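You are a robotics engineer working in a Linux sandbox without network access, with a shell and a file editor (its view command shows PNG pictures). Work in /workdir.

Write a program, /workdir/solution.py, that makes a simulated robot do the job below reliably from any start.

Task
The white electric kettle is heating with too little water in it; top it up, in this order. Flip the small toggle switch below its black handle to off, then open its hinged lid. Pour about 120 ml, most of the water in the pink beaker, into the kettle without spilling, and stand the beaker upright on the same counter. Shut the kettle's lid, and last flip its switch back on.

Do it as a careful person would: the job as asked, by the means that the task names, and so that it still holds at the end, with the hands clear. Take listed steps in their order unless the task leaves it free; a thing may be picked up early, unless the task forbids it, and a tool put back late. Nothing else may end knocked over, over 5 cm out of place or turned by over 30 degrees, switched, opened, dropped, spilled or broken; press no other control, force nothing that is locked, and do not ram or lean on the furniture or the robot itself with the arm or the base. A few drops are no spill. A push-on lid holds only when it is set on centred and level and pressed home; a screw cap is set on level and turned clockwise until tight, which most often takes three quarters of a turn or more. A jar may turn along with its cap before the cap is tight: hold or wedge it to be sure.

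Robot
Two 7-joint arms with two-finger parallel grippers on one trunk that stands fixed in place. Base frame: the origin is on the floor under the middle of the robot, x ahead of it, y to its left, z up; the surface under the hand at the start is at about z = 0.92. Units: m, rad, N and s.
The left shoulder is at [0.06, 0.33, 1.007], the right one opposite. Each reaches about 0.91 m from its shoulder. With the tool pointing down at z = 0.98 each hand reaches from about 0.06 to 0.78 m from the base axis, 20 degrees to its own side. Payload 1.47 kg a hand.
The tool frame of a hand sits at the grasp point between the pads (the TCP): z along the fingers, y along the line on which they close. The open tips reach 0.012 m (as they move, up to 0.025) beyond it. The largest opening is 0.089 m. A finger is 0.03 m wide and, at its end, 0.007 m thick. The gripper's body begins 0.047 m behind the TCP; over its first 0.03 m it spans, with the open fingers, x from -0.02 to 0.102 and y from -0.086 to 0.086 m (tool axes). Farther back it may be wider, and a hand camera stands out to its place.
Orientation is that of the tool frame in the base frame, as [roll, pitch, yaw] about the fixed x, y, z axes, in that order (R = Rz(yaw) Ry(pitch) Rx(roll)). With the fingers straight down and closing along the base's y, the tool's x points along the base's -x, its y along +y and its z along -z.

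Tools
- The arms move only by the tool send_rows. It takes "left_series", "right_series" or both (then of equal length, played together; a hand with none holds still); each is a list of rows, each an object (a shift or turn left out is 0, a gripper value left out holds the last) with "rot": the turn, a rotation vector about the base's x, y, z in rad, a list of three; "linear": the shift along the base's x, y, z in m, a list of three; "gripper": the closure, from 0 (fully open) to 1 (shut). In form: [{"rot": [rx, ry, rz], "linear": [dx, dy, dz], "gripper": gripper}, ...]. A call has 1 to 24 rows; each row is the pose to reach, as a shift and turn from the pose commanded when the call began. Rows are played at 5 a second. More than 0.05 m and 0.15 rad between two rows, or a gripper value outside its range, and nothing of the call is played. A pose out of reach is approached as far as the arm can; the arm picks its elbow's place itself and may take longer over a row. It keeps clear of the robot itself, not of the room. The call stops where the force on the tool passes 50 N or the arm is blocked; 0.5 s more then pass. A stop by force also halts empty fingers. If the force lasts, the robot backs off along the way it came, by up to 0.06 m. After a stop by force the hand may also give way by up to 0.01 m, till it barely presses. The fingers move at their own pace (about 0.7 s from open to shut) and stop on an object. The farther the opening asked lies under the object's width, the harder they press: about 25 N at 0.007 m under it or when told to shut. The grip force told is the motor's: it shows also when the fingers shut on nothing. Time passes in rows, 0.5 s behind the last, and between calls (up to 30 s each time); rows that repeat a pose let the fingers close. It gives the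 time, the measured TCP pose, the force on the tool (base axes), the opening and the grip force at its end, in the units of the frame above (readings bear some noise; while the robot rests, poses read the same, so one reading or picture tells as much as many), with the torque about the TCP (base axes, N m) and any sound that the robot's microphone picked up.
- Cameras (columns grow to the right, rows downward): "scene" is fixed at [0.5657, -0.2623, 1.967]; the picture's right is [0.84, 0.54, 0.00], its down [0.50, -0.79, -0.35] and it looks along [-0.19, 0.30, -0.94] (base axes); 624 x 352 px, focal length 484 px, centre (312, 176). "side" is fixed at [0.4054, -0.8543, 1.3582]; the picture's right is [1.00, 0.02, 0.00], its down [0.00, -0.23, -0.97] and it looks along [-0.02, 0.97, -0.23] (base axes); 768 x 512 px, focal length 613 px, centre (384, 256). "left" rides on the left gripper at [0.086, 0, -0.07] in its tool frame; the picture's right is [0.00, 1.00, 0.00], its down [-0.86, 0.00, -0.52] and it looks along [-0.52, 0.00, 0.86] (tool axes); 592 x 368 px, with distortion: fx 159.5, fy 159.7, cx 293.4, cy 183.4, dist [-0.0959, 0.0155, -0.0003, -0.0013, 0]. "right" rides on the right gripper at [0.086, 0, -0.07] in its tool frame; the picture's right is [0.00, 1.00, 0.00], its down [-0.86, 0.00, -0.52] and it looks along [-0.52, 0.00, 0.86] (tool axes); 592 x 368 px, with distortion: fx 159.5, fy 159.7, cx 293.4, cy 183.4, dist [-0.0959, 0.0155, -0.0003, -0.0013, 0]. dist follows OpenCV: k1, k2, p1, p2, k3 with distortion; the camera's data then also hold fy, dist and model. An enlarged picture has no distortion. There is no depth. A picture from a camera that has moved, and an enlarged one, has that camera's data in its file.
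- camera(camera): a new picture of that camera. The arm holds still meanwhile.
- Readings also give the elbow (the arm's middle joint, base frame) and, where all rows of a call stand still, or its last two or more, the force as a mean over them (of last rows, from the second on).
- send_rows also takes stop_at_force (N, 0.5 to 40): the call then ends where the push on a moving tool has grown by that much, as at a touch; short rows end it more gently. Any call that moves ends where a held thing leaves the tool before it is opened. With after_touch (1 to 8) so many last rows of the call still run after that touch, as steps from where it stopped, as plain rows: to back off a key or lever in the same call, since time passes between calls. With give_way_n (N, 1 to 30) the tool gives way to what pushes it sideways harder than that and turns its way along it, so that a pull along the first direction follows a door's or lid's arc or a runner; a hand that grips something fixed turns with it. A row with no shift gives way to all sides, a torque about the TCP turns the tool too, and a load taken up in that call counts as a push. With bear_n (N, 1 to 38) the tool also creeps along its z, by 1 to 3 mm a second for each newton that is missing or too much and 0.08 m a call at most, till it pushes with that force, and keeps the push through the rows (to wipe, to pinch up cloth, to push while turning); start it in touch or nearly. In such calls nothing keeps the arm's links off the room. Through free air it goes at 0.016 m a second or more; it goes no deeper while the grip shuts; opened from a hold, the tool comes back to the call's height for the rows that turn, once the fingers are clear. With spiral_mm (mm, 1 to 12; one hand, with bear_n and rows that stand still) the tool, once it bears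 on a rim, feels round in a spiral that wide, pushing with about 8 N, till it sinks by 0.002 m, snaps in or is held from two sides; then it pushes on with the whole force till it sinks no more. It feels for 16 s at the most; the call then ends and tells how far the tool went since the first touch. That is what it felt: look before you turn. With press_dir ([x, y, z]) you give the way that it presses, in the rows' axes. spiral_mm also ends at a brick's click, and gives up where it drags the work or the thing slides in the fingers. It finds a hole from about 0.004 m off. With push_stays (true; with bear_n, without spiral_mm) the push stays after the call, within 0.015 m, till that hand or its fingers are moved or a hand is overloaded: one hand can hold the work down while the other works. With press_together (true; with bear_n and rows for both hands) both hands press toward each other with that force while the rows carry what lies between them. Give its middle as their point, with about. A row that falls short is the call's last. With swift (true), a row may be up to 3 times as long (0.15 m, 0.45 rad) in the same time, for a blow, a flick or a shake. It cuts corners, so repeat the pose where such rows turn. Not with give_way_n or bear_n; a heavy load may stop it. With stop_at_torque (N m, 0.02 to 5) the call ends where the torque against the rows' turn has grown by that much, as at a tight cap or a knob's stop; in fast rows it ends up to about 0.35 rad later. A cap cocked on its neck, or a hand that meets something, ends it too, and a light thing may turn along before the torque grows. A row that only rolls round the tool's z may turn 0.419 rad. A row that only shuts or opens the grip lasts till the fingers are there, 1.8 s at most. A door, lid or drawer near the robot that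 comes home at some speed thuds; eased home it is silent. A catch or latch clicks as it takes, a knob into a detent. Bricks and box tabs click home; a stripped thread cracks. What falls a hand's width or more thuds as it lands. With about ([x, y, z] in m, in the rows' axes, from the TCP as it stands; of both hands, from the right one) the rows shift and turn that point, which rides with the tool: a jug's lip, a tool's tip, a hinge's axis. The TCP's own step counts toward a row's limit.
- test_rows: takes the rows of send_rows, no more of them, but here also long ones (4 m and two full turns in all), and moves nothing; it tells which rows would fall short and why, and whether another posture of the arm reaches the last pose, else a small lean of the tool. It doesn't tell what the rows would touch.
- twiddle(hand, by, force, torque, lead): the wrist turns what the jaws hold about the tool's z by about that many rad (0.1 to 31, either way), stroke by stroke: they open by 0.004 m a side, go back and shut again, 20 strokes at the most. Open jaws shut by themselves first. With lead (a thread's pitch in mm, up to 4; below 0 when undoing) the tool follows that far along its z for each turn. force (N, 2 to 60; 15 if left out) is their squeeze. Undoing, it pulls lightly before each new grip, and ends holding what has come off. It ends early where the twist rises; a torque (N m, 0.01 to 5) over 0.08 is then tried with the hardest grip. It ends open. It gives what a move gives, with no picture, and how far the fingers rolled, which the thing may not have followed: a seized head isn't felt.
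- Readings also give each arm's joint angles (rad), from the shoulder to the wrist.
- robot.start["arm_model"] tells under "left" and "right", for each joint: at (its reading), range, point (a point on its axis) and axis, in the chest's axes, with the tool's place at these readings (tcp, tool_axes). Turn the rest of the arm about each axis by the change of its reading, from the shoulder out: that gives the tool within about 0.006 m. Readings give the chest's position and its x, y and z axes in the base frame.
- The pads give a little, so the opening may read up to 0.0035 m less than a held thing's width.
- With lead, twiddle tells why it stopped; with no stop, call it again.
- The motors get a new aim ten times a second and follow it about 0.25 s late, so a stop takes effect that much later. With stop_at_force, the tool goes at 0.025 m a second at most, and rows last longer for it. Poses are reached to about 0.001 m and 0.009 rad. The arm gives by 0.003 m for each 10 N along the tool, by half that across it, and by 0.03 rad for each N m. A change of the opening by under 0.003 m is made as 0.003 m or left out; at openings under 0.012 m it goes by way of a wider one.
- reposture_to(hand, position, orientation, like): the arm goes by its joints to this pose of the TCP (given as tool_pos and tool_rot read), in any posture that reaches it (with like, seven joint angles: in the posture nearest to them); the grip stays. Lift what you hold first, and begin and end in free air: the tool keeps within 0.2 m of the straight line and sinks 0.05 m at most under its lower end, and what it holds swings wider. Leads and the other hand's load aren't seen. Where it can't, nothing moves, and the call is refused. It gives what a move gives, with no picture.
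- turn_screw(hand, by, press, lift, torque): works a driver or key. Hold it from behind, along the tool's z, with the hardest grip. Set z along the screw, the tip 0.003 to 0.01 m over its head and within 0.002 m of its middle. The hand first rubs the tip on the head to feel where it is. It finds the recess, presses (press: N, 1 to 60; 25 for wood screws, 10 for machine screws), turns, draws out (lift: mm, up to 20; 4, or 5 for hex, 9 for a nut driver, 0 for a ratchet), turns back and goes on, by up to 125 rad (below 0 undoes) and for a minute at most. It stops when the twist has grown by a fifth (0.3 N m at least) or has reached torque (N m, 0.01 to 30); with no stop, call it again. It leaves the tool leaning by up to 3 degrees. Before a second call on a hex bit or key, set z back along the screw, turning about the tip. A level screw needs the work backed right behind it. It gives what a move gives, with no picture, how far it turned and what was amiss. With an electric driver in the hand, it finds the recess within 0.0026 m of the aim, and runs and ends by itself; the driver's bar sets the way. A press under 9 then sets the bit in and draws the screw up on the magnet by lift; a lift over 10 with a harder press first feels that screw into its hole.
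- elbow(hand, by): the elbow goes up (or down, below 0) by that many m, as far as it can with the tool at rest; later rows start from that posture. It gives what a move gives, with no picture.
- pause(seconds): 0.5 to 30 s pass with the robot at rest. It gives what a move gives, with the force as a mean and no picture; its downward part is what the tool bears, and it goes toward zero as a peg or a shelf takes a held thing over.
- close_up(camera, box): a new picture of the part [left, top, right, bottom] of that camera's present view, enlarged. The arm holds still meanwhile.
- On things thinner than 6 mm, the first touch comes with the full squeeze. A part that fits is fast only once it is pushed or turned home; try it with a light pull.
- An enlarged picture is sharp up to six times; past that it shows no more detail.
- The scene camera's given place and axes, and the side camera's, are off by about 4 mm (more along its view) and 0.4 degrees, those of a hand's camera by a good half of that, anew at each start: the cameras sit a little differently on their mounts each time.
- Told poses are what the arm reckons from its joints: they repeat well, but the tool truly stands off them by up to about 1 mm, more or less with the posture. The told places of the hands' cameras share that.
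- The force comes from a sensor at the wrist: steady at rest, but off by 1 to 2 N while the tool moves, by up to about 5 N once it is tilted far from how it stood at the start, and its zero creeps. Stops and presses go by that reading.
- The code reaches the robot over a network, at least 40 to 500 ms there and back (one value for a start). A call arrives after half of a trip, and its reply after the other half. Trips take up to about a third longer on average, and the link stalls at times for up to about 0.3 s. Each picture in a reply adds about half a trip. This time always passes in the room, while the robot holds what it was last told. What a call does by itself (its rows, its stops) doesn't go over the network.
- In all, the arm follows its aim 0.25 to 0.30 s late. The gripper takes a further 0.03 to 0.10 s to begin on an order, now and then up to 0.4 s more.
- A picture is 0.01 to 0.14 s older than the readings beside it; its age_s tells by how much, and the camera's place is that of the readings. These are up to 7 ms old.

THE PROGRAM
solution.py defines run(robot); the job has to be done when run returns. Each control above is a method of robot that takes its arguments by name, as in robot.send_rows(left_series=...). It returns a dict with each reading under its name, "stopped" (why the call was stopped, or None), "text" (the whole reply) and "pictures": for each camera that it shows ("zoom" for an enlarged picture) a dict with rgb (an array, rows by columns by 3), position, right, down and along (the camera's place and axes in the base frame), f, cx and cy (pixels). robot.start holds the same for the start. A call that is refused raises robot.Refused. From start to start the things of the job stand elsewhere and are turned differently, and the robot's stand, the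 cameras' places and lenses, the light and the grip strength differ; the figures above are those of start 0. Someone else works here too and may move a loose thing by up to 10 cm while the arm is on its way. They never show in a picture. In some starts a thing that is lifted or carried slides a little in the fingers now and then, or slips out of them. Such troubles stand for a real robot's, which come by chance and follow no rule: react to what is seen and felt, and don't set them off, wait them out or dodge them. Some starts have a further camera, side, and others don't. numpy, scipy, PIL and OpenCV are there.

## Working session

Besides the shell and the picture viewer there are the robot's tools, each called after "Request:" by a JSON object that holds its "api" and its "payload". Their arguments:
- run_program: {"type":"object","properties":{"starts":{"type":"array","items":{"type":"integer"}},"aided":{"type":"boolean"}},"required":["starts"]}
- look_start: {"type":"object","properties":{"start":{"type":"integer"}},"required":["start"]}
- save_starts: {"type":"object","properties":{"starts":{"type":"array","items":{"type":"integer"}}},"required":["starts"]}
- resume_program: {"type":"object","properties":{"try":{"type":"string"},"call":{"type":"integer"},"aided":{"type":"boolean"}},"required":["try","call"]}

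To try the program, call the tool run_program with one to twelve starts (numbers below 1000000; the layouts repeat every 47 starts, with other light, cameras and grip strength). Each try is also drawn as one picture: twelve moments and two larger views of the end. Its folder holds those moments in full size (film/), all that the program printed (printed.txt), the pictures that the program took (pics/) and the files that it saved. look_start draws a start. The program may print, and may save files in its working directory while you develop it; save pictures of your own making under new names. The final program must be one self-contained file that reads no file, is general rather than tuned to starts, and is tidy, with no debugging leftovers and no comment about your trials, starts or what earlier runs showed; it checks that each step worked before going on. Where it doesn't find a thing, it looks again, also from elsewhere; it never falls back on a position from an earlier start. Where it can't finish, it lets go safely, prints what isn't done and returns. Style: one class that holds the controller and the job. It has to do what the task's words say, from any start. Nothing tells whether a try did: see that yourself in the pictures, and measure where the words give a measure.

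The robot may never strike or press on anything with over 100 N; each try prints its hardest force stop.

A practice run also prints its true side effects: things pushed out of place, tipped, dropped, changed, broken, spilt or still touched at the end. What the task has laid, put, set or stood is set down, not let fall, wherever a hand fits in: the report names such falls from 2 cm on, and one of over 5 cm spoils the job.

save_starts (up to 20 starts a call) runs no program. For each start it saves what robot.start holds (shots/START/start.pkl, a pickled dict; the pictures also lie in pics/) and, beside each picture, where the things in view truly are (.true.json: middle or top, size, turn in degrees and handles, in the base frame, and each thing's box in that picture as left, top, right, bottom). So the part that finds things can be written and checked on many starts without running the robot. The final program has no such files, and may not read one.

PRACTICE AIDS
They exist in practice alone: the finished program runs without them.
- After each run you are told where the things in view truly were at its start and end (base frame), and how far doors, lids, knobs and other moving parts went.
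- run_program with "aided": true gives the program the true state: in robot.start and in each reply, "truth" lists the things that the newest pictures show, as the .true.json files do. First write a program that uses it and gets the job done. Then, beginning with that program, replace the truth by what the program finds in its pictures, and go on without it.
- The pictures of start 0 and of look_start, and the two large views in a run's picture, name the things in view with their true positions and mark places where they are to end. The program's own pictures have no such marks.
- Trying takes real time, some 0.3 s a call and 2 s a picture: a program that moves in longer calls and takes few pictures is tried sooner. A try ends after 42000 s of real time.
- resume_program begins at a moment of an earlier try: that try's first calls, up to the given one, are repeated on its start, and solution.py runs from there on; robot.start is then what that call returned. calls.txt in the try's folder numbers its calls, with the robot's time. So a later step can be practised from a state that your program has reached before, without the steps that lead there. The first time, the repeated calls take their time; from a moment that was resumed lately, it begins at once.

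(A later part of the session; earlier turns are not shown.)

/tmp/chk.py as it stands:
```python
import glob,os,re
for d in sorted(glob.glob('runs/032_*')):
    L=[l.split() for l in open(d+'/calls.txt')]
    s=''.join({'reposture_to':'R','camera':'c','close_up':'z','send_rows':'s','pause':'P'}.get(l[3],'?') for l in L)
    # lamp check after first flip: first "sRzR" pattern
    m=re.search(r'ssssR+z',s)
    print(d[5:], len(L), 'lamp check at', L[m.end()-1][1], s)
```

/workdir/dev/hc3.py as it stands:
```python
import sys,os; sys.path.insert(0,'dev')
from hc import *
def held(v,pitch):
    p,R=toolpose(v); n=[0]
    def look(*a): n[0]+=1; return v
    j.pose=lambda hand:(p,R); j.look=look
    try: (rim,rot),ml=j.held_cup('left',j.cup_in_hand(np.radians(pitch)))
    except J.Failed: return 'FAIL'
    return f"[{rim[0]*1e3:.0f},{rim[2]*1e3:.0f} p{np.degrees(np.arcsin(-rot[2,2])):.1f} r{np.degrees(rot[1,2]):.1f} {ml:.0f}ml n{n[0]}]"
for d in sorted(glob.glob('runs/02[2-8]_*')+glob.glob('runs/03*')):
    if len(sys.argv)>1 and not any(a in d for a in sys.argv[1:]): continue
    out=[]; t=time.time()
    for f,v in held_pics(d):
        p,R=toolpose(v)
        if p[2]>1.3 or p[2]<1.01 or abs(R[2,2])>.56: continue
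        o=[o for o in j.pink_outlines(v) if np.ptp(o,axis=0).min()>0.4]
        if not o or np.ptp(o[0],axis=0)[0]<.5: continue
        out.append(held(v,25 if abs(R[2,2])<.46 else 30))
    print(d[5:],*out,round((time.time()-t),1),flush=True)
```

Request:
{"api": "run_program", "payload": {"starts": [452036,499649,547263,594876,642488,690100,880521,928134,975747,14321,38213,92517]}}

```text
start 452036: the program ran to its end; ended at 218 s after 109 calls; force stops 0; side effects: none; picture: runs/032_start452036/film.png
truly, at the start (base frame, m): electric kettle switch middle [0.564, 0.013, 0.949], turned to 14.0 degrees (shut 0.0, open 14.0); electric kettle lid middle [0.661, 0.065, 1.135], turned to -0.0 degrees (shut 0.0, open 82.0); pink plastic beaker middle [0.413, -0.264, 0.968], turned -101.0 degrees; electric kettle middle [0.66, 0.037, 1.034], turned -90.0 degrees; street counter top [0.4, 0.2, 0.92], turned 90.0 degrees; bread roll middle [0.401, 0.095, 0.944]; bread roll middle [0.396, 0.168, 0.944]; enamel plate middle [0.4, 0.13, 0.929], turned 90.0 degrees
truly, at the end (base frame, m): electric kettle switch middle [0.568, 0.008, 0.949], turned to 14.0 degrees (shut 0.0, open 14.0); electric kettle lid middle [0.661, 0.064, 1.135], turned to -0.0 degrees (shut 0.0, open 82.0); pink plastic beaker middle [0.415, -0.254, 0.968], turned -102.0 degrees; electric kettle middle [0.662, 0.036, 1.034], turned -87.0 degrees; street counter top [0.4, 0.2, 0.92], turned 90.0 degrees
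truly, parts that move: electric kettle switch turns from 0 (shut) to 14 (open) degrees: 14 at the start, -0 to 14 on the way, 14 at the end; electric kettle lid turns from 0 (shut) to 82 (open) degrees: -0 at the start, -0 to 82 on the way, -0 at the end; lowest louvre of the street window turns from 0 (shut) to 70 (open) degrees: 35 at the start, 35 to 35 on the way, 35 at the end; second louvre of the street window turns from 0 (shut) to 70 (open) degrees: 35 at the start, 35 to 35 on the way, 35 at the end; sandwich press switch turns from -7 (shut) to 7 (open) degrees: -7 at the start, -7 to -7 on the way, -7 at the end; coffee maker switch turns from 0 (shut) to 44 (open) degrees: -0 at the start, -0 to -0 on the way, -0 at the end; third street counter drawer slides from 0 (shut) to 370 (open) mm: 0 at the start, 0 to 0 on the way, 0 at the end; sandwich press lid turns from 0 (shut) to 100 (open) degrees: -0 at the start, -0 to -0 on the way, -0 at the end
Done: 121 ml poured.

start 499649: the program ran to its end; ended at 219 s after 111 calls; force stops 0; side effects: none; picture: runs/032_start499649/film.png
truly, at the start (base frame, m): electric kettle switch middle [0.614, -0.037, 0.949], turned to 14.0 degrees (shut 0.0, open 14.0); electric kettle lid middle [0.711, 0.015, 1.135], turned to -0.0 degrees (shut 0.0, open 82.0); pink plastic beaker middle [0.445, -0.308, 0.968], turned -106.0 degrees; electric kettle middle [0.71, -0.013, 1.034], turned -90.0 degrees; street counter top [0.45, 0.15, 0.92], turned 90.0 degrees; bread roll middle [0.446, 0.118, 0.944]; bread roll middle [0.451, 0.045, 0.944]; enamel plate middle [0.45, 0.08, 0.929], turned 90.0 degrees
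truly, at the end (base frame, m): electric kettle switch middle [0.616, -0.04, 0.949], turned to 14.0 degrees (shut 0.0, open 14.0); electric kettle lid middle [0.711, 0.014, 1.135], turned to -0.0 degrees (shut 0.0, open 82.0); pink plastic beaker middle [0.444, -0.316, 0.968], turned -108.0 degrees; electric kettle middle [0.711, -0.014, 1.034], turned -88.0 degrees; street counter top [0.45, 0.15, 0.92], turned 90.0 degrees
truly, parts that move: electric kettle switch turns from 0 (shut) to 14 (open) degrees: 14 at the start, -0 to 14 on the way, 14 at the end; electric kettle lid turns from 0 (shut) to 82 (open) degrees: -0 at the start, -0 to 81.7 on the way, -0 at the end; lowest louvre of the street window turns from 0 (shut) to 70 (open) degrees: 35 at the start, 35 to 35 on the way, 35 at the end; second louvre of the street window turns from 0 (shut) to 70 (open) degrees: 35 at the start, 35 to 35 on the way, 35 at the end; sandwich press switch turns from -7 (shut) to 7 (open) degrees: -7 at the start, -7 to -7 on the way, -7 at the end; coffee maker switch turns from 0 (shut) to 44 (open) degrees: -0 at the start, -0 to -0 on the way, -0 at the end; third street counter drawer slides from 0 (shut) to 370 (open) mm: 0 at the start, 0 to 0 on the way, 0 at the end; sandwich press lid turns from 0 (shut) to 100 (open) degrees: -0 at the start, -0 to -0 on the way, -0 at the end
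Done: 123 ml poured.

start 547263: the program ran to its end; ended at 257 s after 114 calls; force stops 0; side effects: none; picture: runs/032_start547263/film.png
truly, at the start (base frame, m): electric kettle switch middle [0.564, -0.037, 0.949], turned to 14.0 degrees (shut 0.0, open 14.0); electric kettle lid middle [0.661, 0.015, 1.135], turned to -0.0 degrees (shut 0.0, open 82.0); pink plastic beaker middle [0.42, -0.327, 0.968], turned 133.0 degrees; electric kettle middle [0.66, -0.013, 1.034], turned -90.0 degrees; street counter top [0.4, 0.15, 0.92], turned 90.0 degrees; bread roll middle [0.396, 0.118, 0.944]; bread roll middle [0.401, 0.045, 0.944]; enamel plate middle [0.4, 0.08, 0.929], turned 90.0 degrees
truly, at the end (base frame, m): electric kettle switch middle [0.566, -0.039, 0.949], turned to 14.0 degrees (shut 0.0, open 14.0); electric kettle lid middle [0.661, 0.014, 1.135], turned to -0.0 degrees (shut 0.0, open 82.0); pink plastic beaker middle [0.421, -0.322, 0.968], turned 142.0 degrees; electric kettle middle [0.661, -0.014, 1.034], turned -89.0 degrees; street counter top [0.4, 0.15, 0.92], turned 90.0 degrees
truly, parts that move: electric kettle switch turns from 0 (shut) to 14 (open) degrees: 14 at the start, -0 to 14 on the way, 14 at the end; electric kettle lid turns from 0 (shut) to 82 (open) degrees: -0 at the start, -0 to 81.9 on the way, -0 at the end; sandwich press switch turns from -7 (shut) to 7 (open) degrees: -7 at the start, -7 to -7 on the way, -7 at the end; lowest louvre of the street window turns from 0 (shut) to 70 (open) degrees: 35 at the start, 35 to 35 on the way, 35 at the end; second louvre of the street window turns from 0 (shut) to 70 (open) degrees: 35 at the start, 35 to 35 on the way, 35 at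 the end; third street counter drawer slides from 0 (shut) to 370 (open) mm: 0 at the start, 0 to 0 on the way, 0 at the end; coffee maker switch turns from 0 (shut) to 44 (open) degrees: -0 at the start, -0 to -0 on the way, -0 at the end; sandwich press lid turns from 0 (shut) to 100 (open) degrees: -0 at the start, -0 to -0 on the way, -0 at the end
Done: 126 ml poured.

start 594876: the program ran to its end; ended at 212 s after 113 calls; force stops 0; side effects: none; picture: runs/032_start594876/film.png
truly, at the start (base frame, m): electric kettle switch middle [0.564, -0.037, 0.949], turned to 14.0 degrees (shut 0.0, open 14.0); electric kettle lid middle [0.661, 0.015, 1.135], turned to -0.0 degrees (shut 0.0, open 82.0); pink plastic beaker middle [0.429, -0.353, 0.968], turned -25.0 degrees; electric kettle middle [0.66, -0.013, 1.034], turned -90.0 degrees; street counter top [0.4, 0.15, 0.92], turned 90.0 degrees; bread roll middle [0.396, 0.118, 0.944]; bread roll middle [0.401, 0.045, 0.944]; enamel plate middle [0.4, 0.08, 0.929], turned 90.0 degrees
truly, at the end (base frame, m): electric kettle switch middle [0.567, -0.042, 0.949], turned to 14.0 degrees (shut 0.0, open 14.0); electric kettle lid middle [0.661, 0.013, 1.135], turned to -0.0 degrees (shut 0.0, open 82.0); pink plastic beaker middle [0.415, -0.346, 0.968], turned -33.0 degrees; electric kettle middle [0.662, -0.015, 1.034], turned -88.0 degrees; street counter top [0.4, 0.15, 0.92], turned 90.0 degrees
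truly, parts that move: electric kettle switch turns from 0 (shut) to 14 (open) degrees: 14 at the start, -0 to 14 on the way, 14 at the end; electric kettle lid turns from 0 (shut) to 82 (open) degrees: -0 at the start, -0 to 82 on the way, -0 at the end; sandwich press switch turns from -7 (shut) to 7 (open) degrees: -7 at the start, -7 to -7 on the way, -7 at the end; lowest louvre of the street window turns from 0 (shut) to 70 (open) degrees: 35 at the start, 35 to 35 on the way, 35 at the end; coffee maker switch turns from 0 (shut) to 44 (open) degrees: -0 at the start, -0 to -0 on the way, -0 at the end; third street counter drawer slides from 0 (shut) to 370 (open) mm: 0 at the start, 0 to 0 on the way, 0 at the end; sandwich press lid turns from 0 (shut) to 100 (open) degrees: -0 at the start, -0 to -0 on the way, -0 at the end; street window lever turns from 0 (shut) to 70 (open) degrees: 35 at the start, 35 to 35 on the way, 35 at the end
Done: 121 ml poured.

start 642488: the program ran to its end; ended at 268 s after 115 calls; force stops 0; side effects: none; picture: runs/032_start642488/film.png
truly, at the start (base frame, m): electric kettle switch middle [0.564, -0.037, 0.949], turned to 14.0 degrees (shut 0.0, open 14.0); electric kettle lid middle [0.661, 0.015, 1.135], turned to -0.0 degrees (shut 0.0, open 82.0); pink plastic beaker middle [0.327, -0.132, 0.968], turned -147.0 degrees; electric kettle middle [0.66, -0.013, 1.034], turned -90.0 degrees; street counter top [0.4, 0.15, 0.92], turned 90.0 degrees; bread roll middle [0.396, 0.118, 0.944]; bread roll middle [0.401, 0.045, 0.944]; enamel plate middle [0.4, 0.08, 0.929], turned 90.0 degrees
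truly, at the end (base frame, m): electric kettle switch middle [0.568, -0.042, 0.949], turned to 14.0 degrees (shut 0.0, open 14.0); electric kettle lid middle [0.661, 0.014, 1.135], turned to -0.0 degrees (shut 0.0, open 82.0); pink plastic beaker middle [0.354, -0.134, 0.968], turned -147.0 degrees; electric kettle middle [0.662, -0.014, 1.034], turned -87.0 degrees; street counter top [0.4, 0.15, 0.92], turned 90.0 degrees
truly, parts that move: electric kettle switch turns from 0 (shut) to 14 (open) degrees: 14 at the start, -0 to 14 on the way, 14 at the end; electric kettle lid turns from 0 (shut) to 82 (open) degrees: -0 at the start, -0 to 82 on the way, -0 at the end; sandwich press switch turns from -7 (shut) to 7 (open) degrees: -7 at the start, -7 to -7 on the way, -7 at the end; coffee maker switch turns from 0 (shut) to 44 (open) degrees: -0 at the start, -0 to -0 on the way, -0 at the end; third street counter drawer slides from 0 (shut) to 370 (open) mm: 0 at the start, 0 to 0 on the way, 0 at the end; sandwich press lid turns from 0 (shut) to 100 (open) degrees: -0 at the start, -0 to -0 on the way, -0 at the end; lowest louvre of the street window turns from 0 (shut) to 70 (open) degrees: 35 at the start, 35 to 35 on the way, 35 at the end; second louvre of the street window turns from 0 (shut) to 70 (open) degrees: 35 at the start, 35 to 35 on the way, 35 at the end
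Done: 128 ml poured.

start 690100: the program ran to its end; ended at 245 s after 111 calls; force stops 0; side effects: none; picture: runs/032_start690100/film.png
truly, at the start (base frame, m): electric kettle switch middle [0.564, 0.013, 0.949], turned to 14.0 degrees (shut 0.0, open 14.0); electric kettle lid middle [0.661, 0.065, 1.135], turned to -0.0 degrees (shut 0.0, open 82.0); pink plastic beaker middle [0.353, -0.151, 0.968], turned 86.0 degrees; electric kettle middle [0.66, 0.037, 1.034], turned -90.0 degrees; street counter top [0.4, 0.2, 0.92], turned 90.0 degrees; bread roll middle [0.396, 0.168, 0.944]; bread roll middle [0.401, 0.095, 0.944]; enamel plate middle [0.4, 0.13, 0.929], turned 90.0 degrees
truly, at the end (base frame, m): electric kettle switch middle [0.565, 0.01, 0.949], turned to 14.0 degrees (shut 0.0, open 14.0); electric kettle lid middle [0.66, 0.064, 1.135], turned to -0.0 degrees (shut 0.0, open 82.0); pink plastic beaker middle [0.362, -0.149, 0.968], turned 93.0 degrees; electric kettle middle [0.66, 0.036, 1.034], turned -88.0 degrees; street counter top [0.4, 0.2, 0.92], turned 90.0 degrees
truly, parts that move: electric kettle switch turns from 0 (shut) to 14 (open) degrees: 14 at the start, -0 to 14 on the way, 14 at the end; electric kettle lid turns from 0 (shut) to 82 (open) degrees: -0 at the start, -0 to 82 on the way, -0 at the end; sandwich press switch turns from -7 (shut) to 7 (open) degrees: -7 at the start, -7 to -7 on the way, -7 at the end; lowest louvre of the street window turns from 0 (shut) to 70 (open) degrees: 35 at the start, 35 to 35 on the way, 35 at the end; second louvre of the street window turns from 0 (shut) to 70 (open) degrees: 35 at the start, 35 to 35 on the way, 35 at the end; coffee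 maker switch turns from 0 (shut) to 44 (open) degrees: -0 at the start, -0 to -0 on the way, -0 at the end; third street counter drawer slides from 0 (shut) to 370 (open) mm: 0 at the start, 0 to 0 on the way, 0 at the end; sandwich press lid turns from 0 (shut) to 100 (open) degrees: -0 at the start, -0 to -0 on the way, -0 at the end
Done: 120 ml poured.

start 880521: the program ran to its end; ended at 229 s after 108 calls; force stops 0; side effects: none; picture: runs/032_start880521/film.png
truly, at the start (base frame, m): electric kettle switch middle [0.564, 0.063, 0.949], turned to 14.0 degrees (shut 0.0, open 14.0); electric kettle lid middle [0.661, 0.115, 1.135], turned to -0.0 degrees (shut 0.0, open 82.0); pink plastic beaker middle [0.458, -0.128, 0.968], turned -175.0 degrees; electric kettle middle [0.66, 0.087, 1.034], turned -90.0 degrees; street counter top [0.4, 0.25, 0.92], turned 90.0 degrees; bread roll middle [0.401, 0.145, 0.944]; bread roll middle [0.396, 0.218, 0.944]; enamel plate middle [0.4, 0.18, 0.929], turned 90.0 degrees
truly, at the end (base frame, m): electric kettle switch middle [0.565, 0.06, 0.949], turned to 14.0 degrees (shut 0.0, open 14.0); electric kettle lid middle [0.66, 0.115, 1.135], turned to -0.0 degrees (shut 0.0, open 82.0); pink plastic beaker middle [0.439, -0.135, 0.968], turned -177.0 degrees; electric kettle middle [0.66, 0.087, 1.034], turned -88.0 degrees; street counter top [0.4, 0.25, 0.92], turned 90.0 degrees
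truly, parts that move: electric kettle switch turns from 0 (shut) to 14 (open) degrees: 14 at the start, -0 to 14 on the way, 14 at the end; electric kettle lid turns from 0 (shut) to 82 (open) degrees: -0 at the start, -0 to 81.8 on the way, -0 at the end; lowest louvre of the street window turns from 0 (shut) to 70 (open) degrees: 35 at the start, 35 to 35 on the way, 35 at the end; second louvre of the street window turns from 0 (shut) to 70 (open) degrees: 35 at the start, 35 to 35 on the way, 35 at the end; sandwich press switch turns from -7 (shut) to 7 (open) degrees: -7 at the start, -7 to -7 on the way, -7 at the end; coffee maker switch turns from 0 (shut) to 44 (open) degrees: -0 at the start, -0 to -0 on the way, -0 at the end; third street counter drawer slides from 0 (shut) to 370 (open) mm: 0 at the start, 0 to 0 on the way, 0 at the end; sandwich press lid turns from 0 (shut) to 100 (open) degrees: -0 at the start, -0 to -0 on the way, -0 at the end
Done: 123 ml poured.

start 928134: the program ran to its end; ended at 245 s after 134 calls; force stops 0; side effects: none; picture: runs/032_start928134/film.png
truly, at the start (base frame, m): electric kettle switch middle [0.614, 0.013, 0.949], turned to 14.0 degrees (shut 0.0, open 14.0); electric kettle lid middle [0.711, 0.065, 1.135], turned to -0.0 degrees (shut 0.0, open 82.0); pink plastic beaker middle [0.497, -0.111, 0.968], turned -120.0 degrees; electric kettle middle [0.71, 0.037, 1.034], turned -90.0 degrees; street counter top [0.45, 0.2, 0.92], turned 90.0 degrees; bread roll middle [0.446, 0.168, 0.944]; bread roll middle [0.451, 0.095, 0.944]; enamel plate middle [0.45, 0.13, 0.929], turned 90.0 degrees
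truly, at the end (base frame, m): electric kettle switch middle [0.617, 0.01, 0.949], turned to 14.0 degrees (shut 0.0, open 14.0); electric kettle lid middle [0.712, 0.065, 1.135], turned to -0.0 degrees (shut 0.0, open 82.0); pink plastic beaker middle [0.491, -0.168, 0.968], turned -133.0 degrees; electric kettle middle [0.712, 0.037, 1.034], turned -88.0 degrees; street counter top [0.45, 0.2, 0.92], turned 90.0 degrees
truly, parts that move: electric kettle switch turns from 0 (shut) to 14 (open) degrees: 14 at the start, -0 to 14 on the way, 14 at the end; electric kettle lid turns from 0 (shut) to 82 (open) degrees: -0 at the start, -0 to 81.9 on the way, -0 at the end; lowest louvre of the street window turns from 0 (shut) to 70 (open) degrees: 35 at the start, 35 to 35 on the way, 35 at the end; second louvre of the street window turns from 0 (shut) to 70 (open) degrees: 35 at the start, 35 to 35 on the way, 35 at the end; coffee maker switch turns from 0 (shut) to 44 (open) degrees: -0 at the start, -0 to -0 on the way, -0 at the end; third street counter drawer slides from 0 (shut) to 370 (open) mm: 0 at the start, 0 to 0 on the way, 0 at the end; fourth street counter drawer slides from 0 (shut) to 370 (open) mm: 0 at the start, 0 to 0 on the way, 0 at the end; sandwich press switch turns from -7 (shut) to 7 (open) degrees: -7 at the start, -7 to -7 on the way, -7 at the end
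Done: 123 ml poured.

start 975747: the program ran to its end; ended at 227 s after 110 calls; force stops 0; side effects: none; picture: runs/032_start975747/film.png
truly, at the start (base frame, m): electric kettle switch middle [0.614, 0.013, 0.949], turned to 14.0 degrees (shut 0.0, open 14.0); electric kettle lid middle [0.711, 0.065, 1.135], turned to -0.0 degrees (shut 0.0, open 82.0); pink plastic beaker middle [0.519, -0.219, 0.968], turned -7.0 degrees; electric kettle middle [0.71, 0.037, 1.034], turned -90.0 degrees; street counter top [0.45, 0.2, 0.92], turned 90.0 degrees; bread roll middle [0.446, 0.168, 0.944]; bread roll middle [0.451, 0.095, 0.944]; enamel plate middle [0.45, 0.13, 0.929], turned 90.0 degrees
truly, at the end (base frame, m): electric kettle switch middle [0.618, 0.007, 0.949], turned to 14.0 degrees (shut 0.0, open 14.0); electric kettle lid middle [0.712, 0.063, 1.135], turned to -0.0 degrees (shut 0.0, open 82.0); pink plastic beaker middle [0.49, -0.224, 0.968], turned -8.0 degrees; electric kettle middle [0.712, 0.035, 1.034], turned -87.0 degrees; street counter top [0.45, 0.2, 0.92], turned 90.0 degrees
truly, parts that move: electric kettle switch turns from 0 (shut) to 14 (open) degrees: 14 at the start, -0 to 14 on the way, 14 at the end; electric kettle lid turns from 0 (shut) to 82 (open) degrees: -0 at the start, -0 to 81.9 on the way, -0 at the end; lowest louvre of the street window turns from 0 (shut) to 70 (open) degrees: 35 at the start, 35 to 35 on the way, 35 at the end; second louvre of the street window turns from 0 (shut) to 70 (open) degrees: 35 at the start, 35 to 35 on the way, 35 at the end; sandwich press switch turns from -7 (shut) to 7 (open) degrees: -7 at the start, -7 to -7 on the way, -7 at the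 end; coffee maker switch turns from 0 (shut) to 44 (open) degrees: -0 at the start, -0 to -0 on the way, -0 at the end; third street counter drawer slides from 0 (shut) to 370 (open) mm: 0 at the start, 0 to 0 on the way, 0 at the end; sandwich press lid turns from 0 (shut) to 100 (open) degrees: -0 at the start, -0 to -0 on the way, -0 at the end
Done: 124 ml poured.

start 14321: the program ran to its end; ended at 209 s after 115 calls; force stops 0; side effects: none; picture: runs/032_start14321/film.png
truly, at the start (base frame, m): electric kettle switch middle [0.564, 0.063, 0.949], turned to 14.0 degrees (shut 0.0, open 14.0); electric kettle lid middle [0.661, 0.115, 1.135], turned to -0.0 degrees (shut 0.0, open 82.0); pink plastic beaker middle [0.345, -0.046, 0.968], turned 132.0 degrees; electric kettle middle [0.66, 0.087, 1.034], turned -90.0 degrees; street counter top [0.4, 0.25, 0.92], turned 90.0 degrees; bread roll middle [0.401, 0.145, 0.944]; bread roll middle [0.396, 0.218, 0.944]; enamel plate middle [0.4, 0.18, 0.929], turned 90.0 degrees
truly, at the end (base frame, m): electric kettle switch middle [0.566, 0.059, 0.949], turned to 14.0 degrees (shut 0.0, open 14.0); electric kettle lid middle [0.66, 0.114, 1.135], turned to -0.0 degrees (shut 0.0, open 82.0); pink plastic beaker middle [0.358, -0.048, 0.968], turned 133.0 degrees; electric kettle middle [0.661, 0.086, 1.034], turned -88.0 degrees; street counter top [0.4, 0.25, 0.92], turned 90.0 degrees
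truly, parts that move: electric kettle switch turns from 0 (shut) to 14 (open) degrees: 14 at the start, -0 to 14 on the way, 14 at the end; electric kettle lid turns from 0 (shut) to 82 (open) degrees: -0 at the start, -0 to 81.9 on the way, -0 at the end; lowest louvre of the street window turns from 0 (shut) to 70 (open) degrees: 35 at the start, 35 to 35 on the way, 35 at the end; second louvre of the street window turns from 0 (shut) to 70 (open) degrees: 35 at the start, 35 to 35 on the way, 35 at the end; sandwich press switch turns from -7 (shut) to 7 (open) degrees: -7 at the start, -7 to -7 on the way, -7 at the end; coffee maker switch turns from 0 (shut) to 44 (open) degrees: -0 at the start, -0 to -0 on the way, -0 at the end; third street counter drawer slides from 0 (shut) to 370 (open) mm: 0 at the start, 0 to 0 on the way, 0 at the end; sandwich press lid turns from 0 (shut) to 100 (open) degrees: -0 at the start, -0 to -0 on the way, -0 at the end
Done: 121 ml poured.

start 38213: the program ran to its end; ended at 209 s after 111 calls; force stops 0; side effects: none; picture: runs/032_start38213/film.png
truly, at the start (base frame, m): electric kettle switch middle [0.564, 0.013, 0.949], turned to 14.0 degrees (shut 0.0, open 14.0); electric kettle lid middle [0.661, 0.065, 1.135], turned to -0.0 degrees (shut 0.0, open 82.0); pink plastic beaker middle [0.449, -0.164, 0.968], turned 140.0 degrees; electric kettle middle [0.66, 0.037, 1.034], turned -90.0 degrees; street counter top [0.4, 0.2, 0.92], turned 90.0 degrees; bread roll middle [0.396, 0.168, 0.944]; bread roll middle [0.401, 0.095, 0.944]; enamel plate middle [0.4, 0.13, 0.929], turned 90.0 degrees
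truly, at the end (base frame, m): electric kettle switch middle [0.566, 0.009, 0.949], turned to 14.0 degrees (shut 0.0, open 14.0); electric kettle lid middle [0.661, 0.064, 1.135], turned to -0.0 degrees (shut 0.0, open 82.0); pink plastic beaker middle [0.44, -0.166, 0.968], turned 143.0 degrees; electric kettle middle [0.661, 0.036, 1.034], turned -88.0 degrees; street counter top [0.4, 0.2, 0.92], turned 90.0 degrees
truly, parts that move: electric kettle switch turns from 0 (shut) to 14 (open) degrees: 14 at the start, -0 to 14 on the way, 14 at the end; electric kettle lid turns from 0 (shut) to 82 (open) degrees: -0 at the start, -0 to 82 on the way, -0 at the end; sandwich press switch turns from -7 (shut) to 7 (open) degrees: -7 at the start, -7 to -7 on the way, -7 at the end; lowest louvre of the street window turns from 0 (shut) to 70 (open) degrees: 35 at the start, 35 to 35 on the way, 35 at the end; second louvre of the street window turns from 0 (shut) to 70 (open) degrees: 35 at the start, 35 to 35 on the way, 35 at the end; coffee maker switch turns from 0 (shut) to 44 (open) degrees: -0 at the start, -0 to -0 on the way, -0 at the end; third street counter drawer slides from 0 (shut) to 370 (open) mm: 0 at the start, 0 to 0 on the way, 0 at the end; sandwich press lid turns from 0 (shut) to 100 (open) degrees: -0 at the start, -0 to -0 on the way, -0 at the end
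Done: 125 ml poured.

start 92517: the program ran to its end; ended at 255 s after 137 calls; force stops 0; side effects: none; picture: runs/032_start92517/film.png
truly, at the start (base frame, m): electric kettle switch middle [0.564, 0.013, 0.949], turned to 14.0 degrees (shut 0.0, open 14.0); electric kettle lid middle [0.661, 0.065, 1.135], turned to -0.0 degrees (shut 0.0, open 82.0); pink plastic beaker middle [0.474, -0.054, 0.968], turned -99.0 degrees; electric kettle middle [0.66, 0.037, 1.034], turned -90.0 degrees; street counter top [0.4, 0.2, 0.92], turned 90.0 degrees; bread roll middle [0.396, 0.168, 0.944]; bread roll middle [0.401, 0.095, 0.944]; enamel plate middle [0.4, 0.13, 0.929], turned 90.0 degrees
truly, at the end (base frame, m): electric kettle switch middle [0.565, 0.012, 0.949], turned to 14.0 degrees (shut 0.0, open 14.0); electric kettle lid middle [0.66, 0.065, 1.135], turned to -0.0 degrees (shut 0.0, open 82.0); pink plastic beaker middle [0.436, -0.162, 0.968], turned -115.0 degrees; electric kettle middle [0.66, 0.037, 1.034], turned -89.0 degrees; street counter top [0.4, 0.2, 0.92], turned 90.0 degrees
truly, parts that move: electric kettle switch turns from 0 (shut) to 14 (open) degrees: 14 at the start, 0 to 14 on the way, 14 at the end; electric kettle lid turns from 0 (shut) to 82 (open) degrees: -0 at the start, -0 to 81.9 on the way, -0 at the end; sandwich press switch turns from -7 (shut) to 7 (open) degrees: -7 at the start, -7 to -7 on the way, -7 at the end; lowest louvre of the street window turns from 0 (shut) to 70 (open) degrees: 35 at the start, 35 to 35 on the way, 35 at the end; second louvre of the street window turns from 0 (shut) to 70 (open) degrees: 35 at the start, 35 to 35 on the way, 35 at the end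; third street counter drawer slides from 0 (shut) to 370 (open) mm: 0 at the start, 0 to 0 on the way, 0 at the end; sandwich press lid turns from 0 (shut) to 100 (open) degrees: -0 at the start, -0 to -0 on the way, -0 at the end; fourth street counter drawer slides from 0 (shut) to 370 (open) mm: 0 at the start, 0 to 0 on the way, 0 at the end
Done: 126 ml poured.
```

```bash
cd /workdir && cmp solution.py dev/final_b.py && echo same; sed -i "s#glob.glob('runs/026_\*')+glob.glob('runs/027_\*')#glob.glob('runs/032_*')#" /tmp/chk.py; python /tmp/chk.py; python dev/hc3.py 032_
python - <<'E'
import glob
from PIL import Image, ImageDraw
ds=sorted(glob.glob('/workdir/runs/032_*'))
W,H=260,162
out=Image.new('RGB',(W*6,H*6))
for i,d in enumerate(ds):
    z=sorted(glob.glob(d+'/pics/*_zoom.png'))
    for k,f in enumerate([z[-5],z[-4],z[-1]]):
        im=Image.open(f).convert('RGB').resize((W,H)); ImageDraw.Draw(im).text((2,2),d.split('start')[1]+' '+f[-12:-9],fill=(255,255,0))
        out.paste(im,((i%2*3+k)*W,i//2*H))
out.save('/tmp/t.png')
E
```

```text
same
032_start14321 114 lamp check at 31.7 RcRRzRzccRccccssssssRzRsRRsssRsssssssssssRRRzRRccsRzszszsszsPzsPzsssPzsszssssRcRRsssssssssssRRRzRcRRccccsssssssRzR
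032_start38213 111 lamp check at 29.8 RcRRzRzccRcccssssssRzRsRsssRsssssssssssRRRzRccsRRzszszsszsPzsPzsssPzsszssssRRcRRsssssssssssRRRRzRcRccsssssssRzR
032_start452036 109 lamp check at 31.4 RcRRzRzcRccssssssRzRsRsssRsssssssssssRRRzRccsRRzszszssszssPzsPzsssPzsszssssRRcRRssssssssssRRRRzRcRccssssssRzR
032_start499649 111 lamp check at 31.2 RcRRzRzcRccssssssRzRsRsssRssssssssssssRRRzRccsRRzszszssszssPzsPzsssPzsszssssRRcRRssssssssssRRRRzRcRRccssssssRzR
032_start547263 114 lamp check at 37.3 RcRRzRzcRccsssssssRzRsRsssRsssssssssssRRRRzRRccsRRzszszsszssPzsPzsssPzsszssssRRcRRssssssssssssRRRRzRcRRccssssssRzR
032_start594876 113 lamp check at 29.9 RcRRzRzcRccsssssssRzRsRsssRsssssssssssRRRRzRccsRRRzszszsszssPzsPzsssPzsszssssRRRcRRsssssssssssRRRzRcRRccssssssRzR
032_start642488 115 lamp check at 43.2 RcRRzRRzccRcccssssssRzRsRsssRssssssssssssRRRRzRccsRzszszsszsPzsPzsssPzsszssssRRcRRssssssssssRRRzRcRRccccssssssssRzR
032_start690100 111 lamp check at 37.5 RcRRzRzccRcccsssssssRzRsRsssRssssssssssRRRzRccsRzszszsszsPzsPzsssPzsszssssRRcRRsssssssssssRRRRzRcRccccssssssRzR
032_start880521 108 lamp check at 34.5 RcRRzRzccRccsssssssRzRsRRRsssRssssssssssRRRzRccsRzszszsszsPzsPzsssPzsszssssRcRRRssssssssssRRzRcRccsssssssRzR
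032_start92517 135 lamp check at 66.4 RcRRzRzcccRcRzszszsszzszsssscRRcccssssssRzRRRsRsssRsssssssssssRRRzRccsRzszszsszsPzsPzsssPzsszssssRRcRRsssssssssssRRRRzRcRccccsssssssRzR
032_start928134 131 lamp check at 56.6 RcRRzRRzccRzszszsszszsssscRccssssssRzRRsRRsssRsssssssssssRRRzRccsRRzszszssszsPzsPzsssPzsszssssRRcRRRssssssssssRRRRRzRcRRccssssssRzR
032_start975747 110 lamp check at 32.1 RcRRzRzcRccssssssRzRsRsssRsssssssssssRRRzRccsRRzszszsszsPzsPzsssPzsszssssRRcRssssssssssssRRRzRcRRccssssssssRzR
032_start14321 [31,64 p24.6 r-0.2 152ml n1] [40,-9 p24.6 r-0.1 152ml n1] [40,-9 p25.0 r0.4 153ml n1] [40,-9 p24.9 r0.3 153ml n1] [40,-9 p25.1 r0.3 32ml n1] [40,-9 p24.7 r-0.3 28ml n1] 2.4
032_start38213 [36,-5 p24.6 r0.3 154ml n1] [37,-4 p24.0 r0.9 154ml n1] [37,-4 p24.2 r1.0 154ml n1] [37,-4 p24.3 r0.9 30ml n1] [37,-4 p23.8 r0.9 30ml n1] 2.0
032_start452036 [37,-8 p24.5 r-0.1 153ml n1] [39,-7 p24.1 r0.1 153ml n1] [39,-8 p24.3 r0.0 154ml n1] [39,-7 p24.2 r0.1 31ml n1] [39,-7 p23.9 r-0.2 30ml n1] 2.0
032_start499649 [31,65 p24.9 r0.3 152ml n1] [38,-10 p24.5 r-0.1 153ml n1] [38,-10 p24.7 r0.2 154ml n1] [38,-10 p24.6 r0.1 154ml n1] [38,-10 p24.7 r0.1 30ml n1] [38,-10 p24.4 r-0.2 32ml n1] 2.1
032_start547263 [38,-5 p24.7 r0.4 153ml n1] [38,-5 p24.9 r0.5 154ml n1] [39,-4 p24.7 r0.9 153ml n1] [39,-3 p24.2 r1.4 26ml n1] [39,-3 p23.9 r1.5 28ml n1] 2.1
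032_start594876 [28,59 p30.5 r-0.0 154ml n1] [36,-15 p29.0 r-0.0 154ml n1] [36,-14 p28.9 r-0.6 153ml n1] [37,-14 p28.6 r-0.5 152ml n1] [37,-14 p28.6 r-0.6 34ml n1] [37,-13 p28.2 r-1.2 32ml n1] 2.1
032_start642488 [37,-6 p24.6 r-0.2 154ml n1] [36,-6 p24.9 r-0.1 153ml n1] [37,-6 p25.0 r0.0 153ml n1] [36,-6 p25.0 r-0.0 25ml n1] [40,-5 p23.5 r-0.5 29ml n1] 1.9
032_start690100 [34,-7 p24.4 r-0.3 152ml n1] [34,-7 p25.1 r0.2 154ml n1] [34,-7 p24.7 r0.3 153ml n1] [34,-7 p25.0 r0.2 33ml n1] [34,-7 p24.5 r-0.4 31ml n1] 1.7
032_start880521 [28,65 p24.6 r-0.2 152ml n1] [37,-10 p24.4 r-0.1 152ml n1] [37,-10 p24.9 r-0.0 154ml n1] [37,-10 p24.7 r-0.4 152ml n1] [37,-10 p24.8 r-0.3 28ml n1] [37,-10 p24.6 r-0.2 27ml n1] 2.2
032_start92517 [29,60 p30.1 r-0.0 151ml n1] [25,-3 p10.0 r-1.4 147ml n2] [25,-3 p10.0 r-1.4 149ml n2] [25,-3 p10.0 r-1.5 151ml n2] [30,62 p24.8 r-0.0 152ml n1] [40,-11 p24.8 r0.6 152ml n1] [40,-11 p24.9 r0.7 154ml n1] [40,-11 p24.5 r0.7 153ml n1] [42,-9 p20.9 r0.1 27ml n1] [42,-8 p20.2 r-0.0 26ml n2] 4.0
032_start928134 [28,61 p29.7 r0.4 151ml n1] [36,-14 p29.5 r0.0 154ml n1] [37,-14 p29.3 r-0.3 153ml n1] [38,-9 p24.7 r0.2 153ml n1] [38,-9 p25.0 r0.4 154ml n1] [38,-9 p25.0 r0.2 153ml n1] [38,-9 p24.8 r0.3 30ml n1] [38,-9 p24.7 r0.3 31ml n1] 2.9
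032_start975747 [38,-6 p24.5 r0.1 154ml n1] [38,-6 p25.0 r0.2 153ml n1] [39,-6 p24.8 r-0.0 153ml n1] [38,-6 p24.9 r-0.1 30ml n1] [38,-6 p24.6 r-0.0 32ml n1] 1.8
```

View /tmp/t.png

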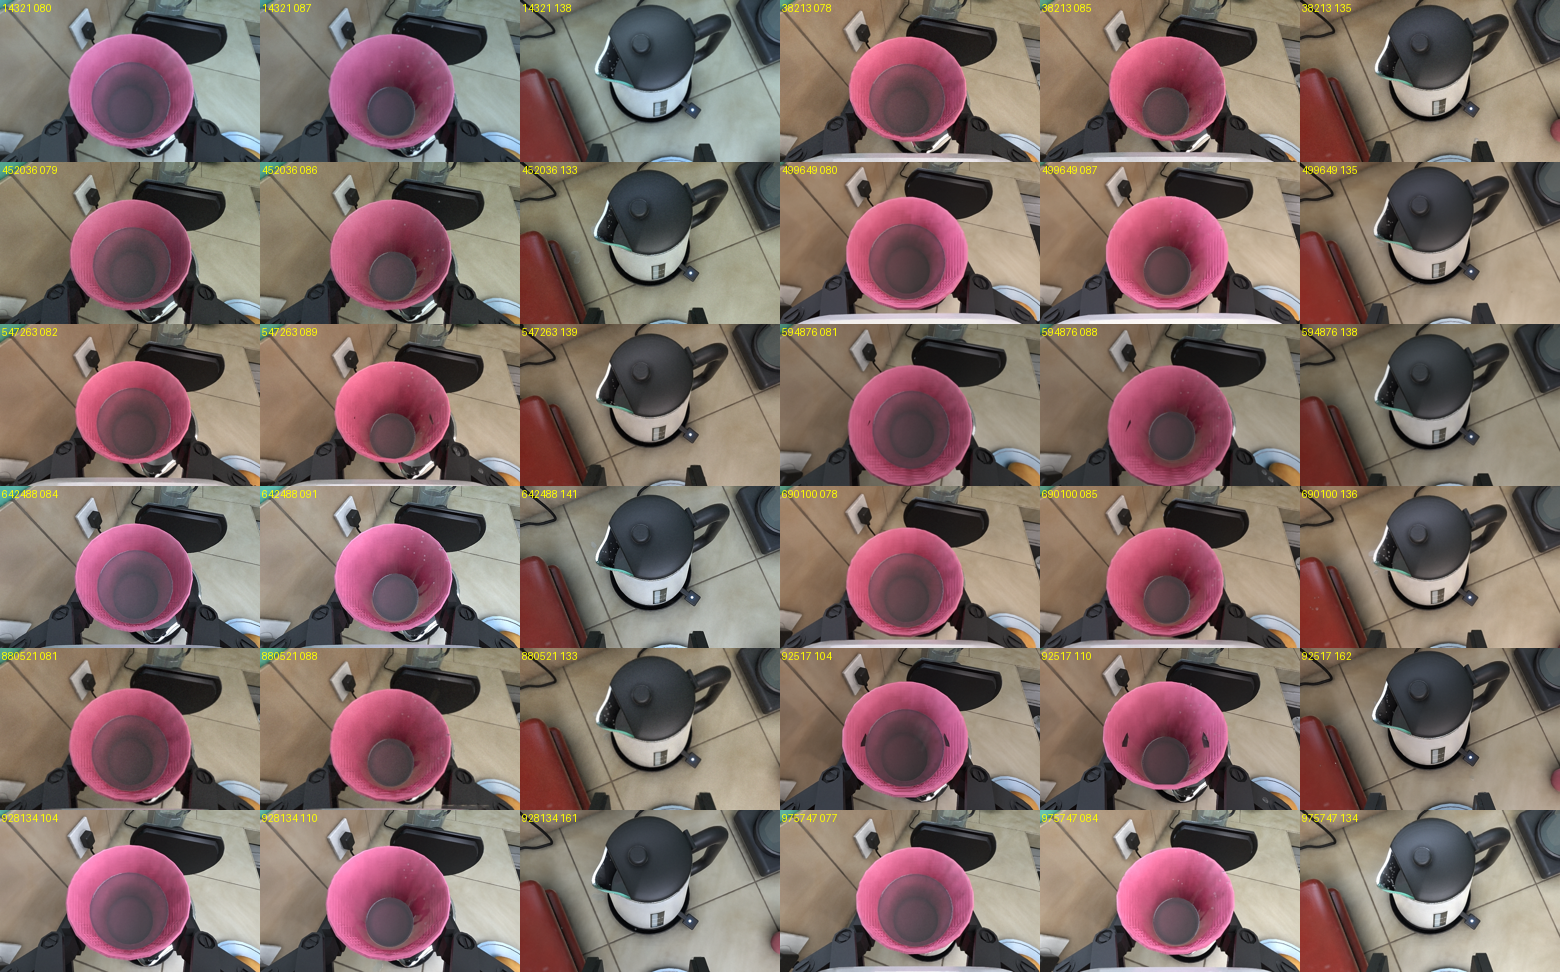

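```bash
cd /workdir && cmp solution.py runs/032_start92517/solution.py && echo "identical to the tried file"; grep -nE "truth|open\(|pickle|imwrite|\.save|start [0-9]|trial|TODO|debug" solution.py; grep -n "print(" solution.py; grep -nE "^(class|def|import|from) " solution.py; grep -n "#" solution.py | grep -v -- "-----" | cut -c1-140; wc -l solution.py
```

```text
identical to the tried file
1317:                print(f"While letting go: {why}.")
1341:                print(f"Stopped because {why}. Not done: {'; '.join(name for name, _ in steps[done:])}.")
1343:        print(f"Done: {self.poured:.0f} ml poured.")
2:import itertools
3:from functools import partial
5:import cv2
6:import numpy as np
7:from scipy import ndimage
8:from scipy.optimize import brentq, least_squares
9:from scipy.spatial.distance import cdist
10:from scipy.spatial.transform import Rotation
51:class KettleJob:
1346:def run(robot):
15:# The pour: ml wanted, the shortfall that calls for another go, the steepest tilt, the tilt per row,
16:# the rows at full tilt, and how high the water stands over the lip when it stops running.
20:# The hands: largest opening, opening for small things, how far the last joint lies behind the TCP,
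21:# the lower corner of the pads in the tool frame, and the posture of an arm that is out of the way.
28:# The kettle, from its axis. "Ahead" is toward the spout; heights are in the base frame.
37:# Its switch: a paddle on a pivot, down when on. Lengths run outward from the pivot.
42:# The beaker: height, outer radii at rim and foot, thickness of wall and bottom, and how far down
43:# the fingers may point when they take it.
47:# The openings between which the fingers have hold of each thing.
74:        self.felt_off = np.zeros(3)  # from where the kettle is seen to where it is felt
310:        low[5], high[5], high[3] = -1.25, 2.65, 2.66  # wrist not folded up, elbow not straight
404:                # Kept free for the wall and for the appliances in the kettle's row.
427:                arm[..., 2] - arm_r - COUNTER - 0.05]  # low things lie about on the counter
429:        gaps.append(np.hypot(both[..., 0] + 0.095, both[..., 1]) - both_r - 0.045)  # the trunk
569:            bright = rosy & (red > np.percentile(red[patch], 85) - 0.75)  # not its gleam on the fingers
627:        swivels = np.outer([0, -0.15, 0.15, -0.3, 0.3, -0.45], [0, 0, 0, 1, 0])  # between the pads
695:        for height in np.linspace(0, CUP_H, 4):  # what the beaker itself hides counts as bare
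746:            if part in ("foot", "base", "paddle"):  # these can lie behind the kettle's body
882:        overlap = -0.008 if askew else 0.002  # held askew over its length, it would turn the kettle
991:        def gap(_, trail):  # more room is kept from the beaker than from the fixed things
1347 solution.py
```

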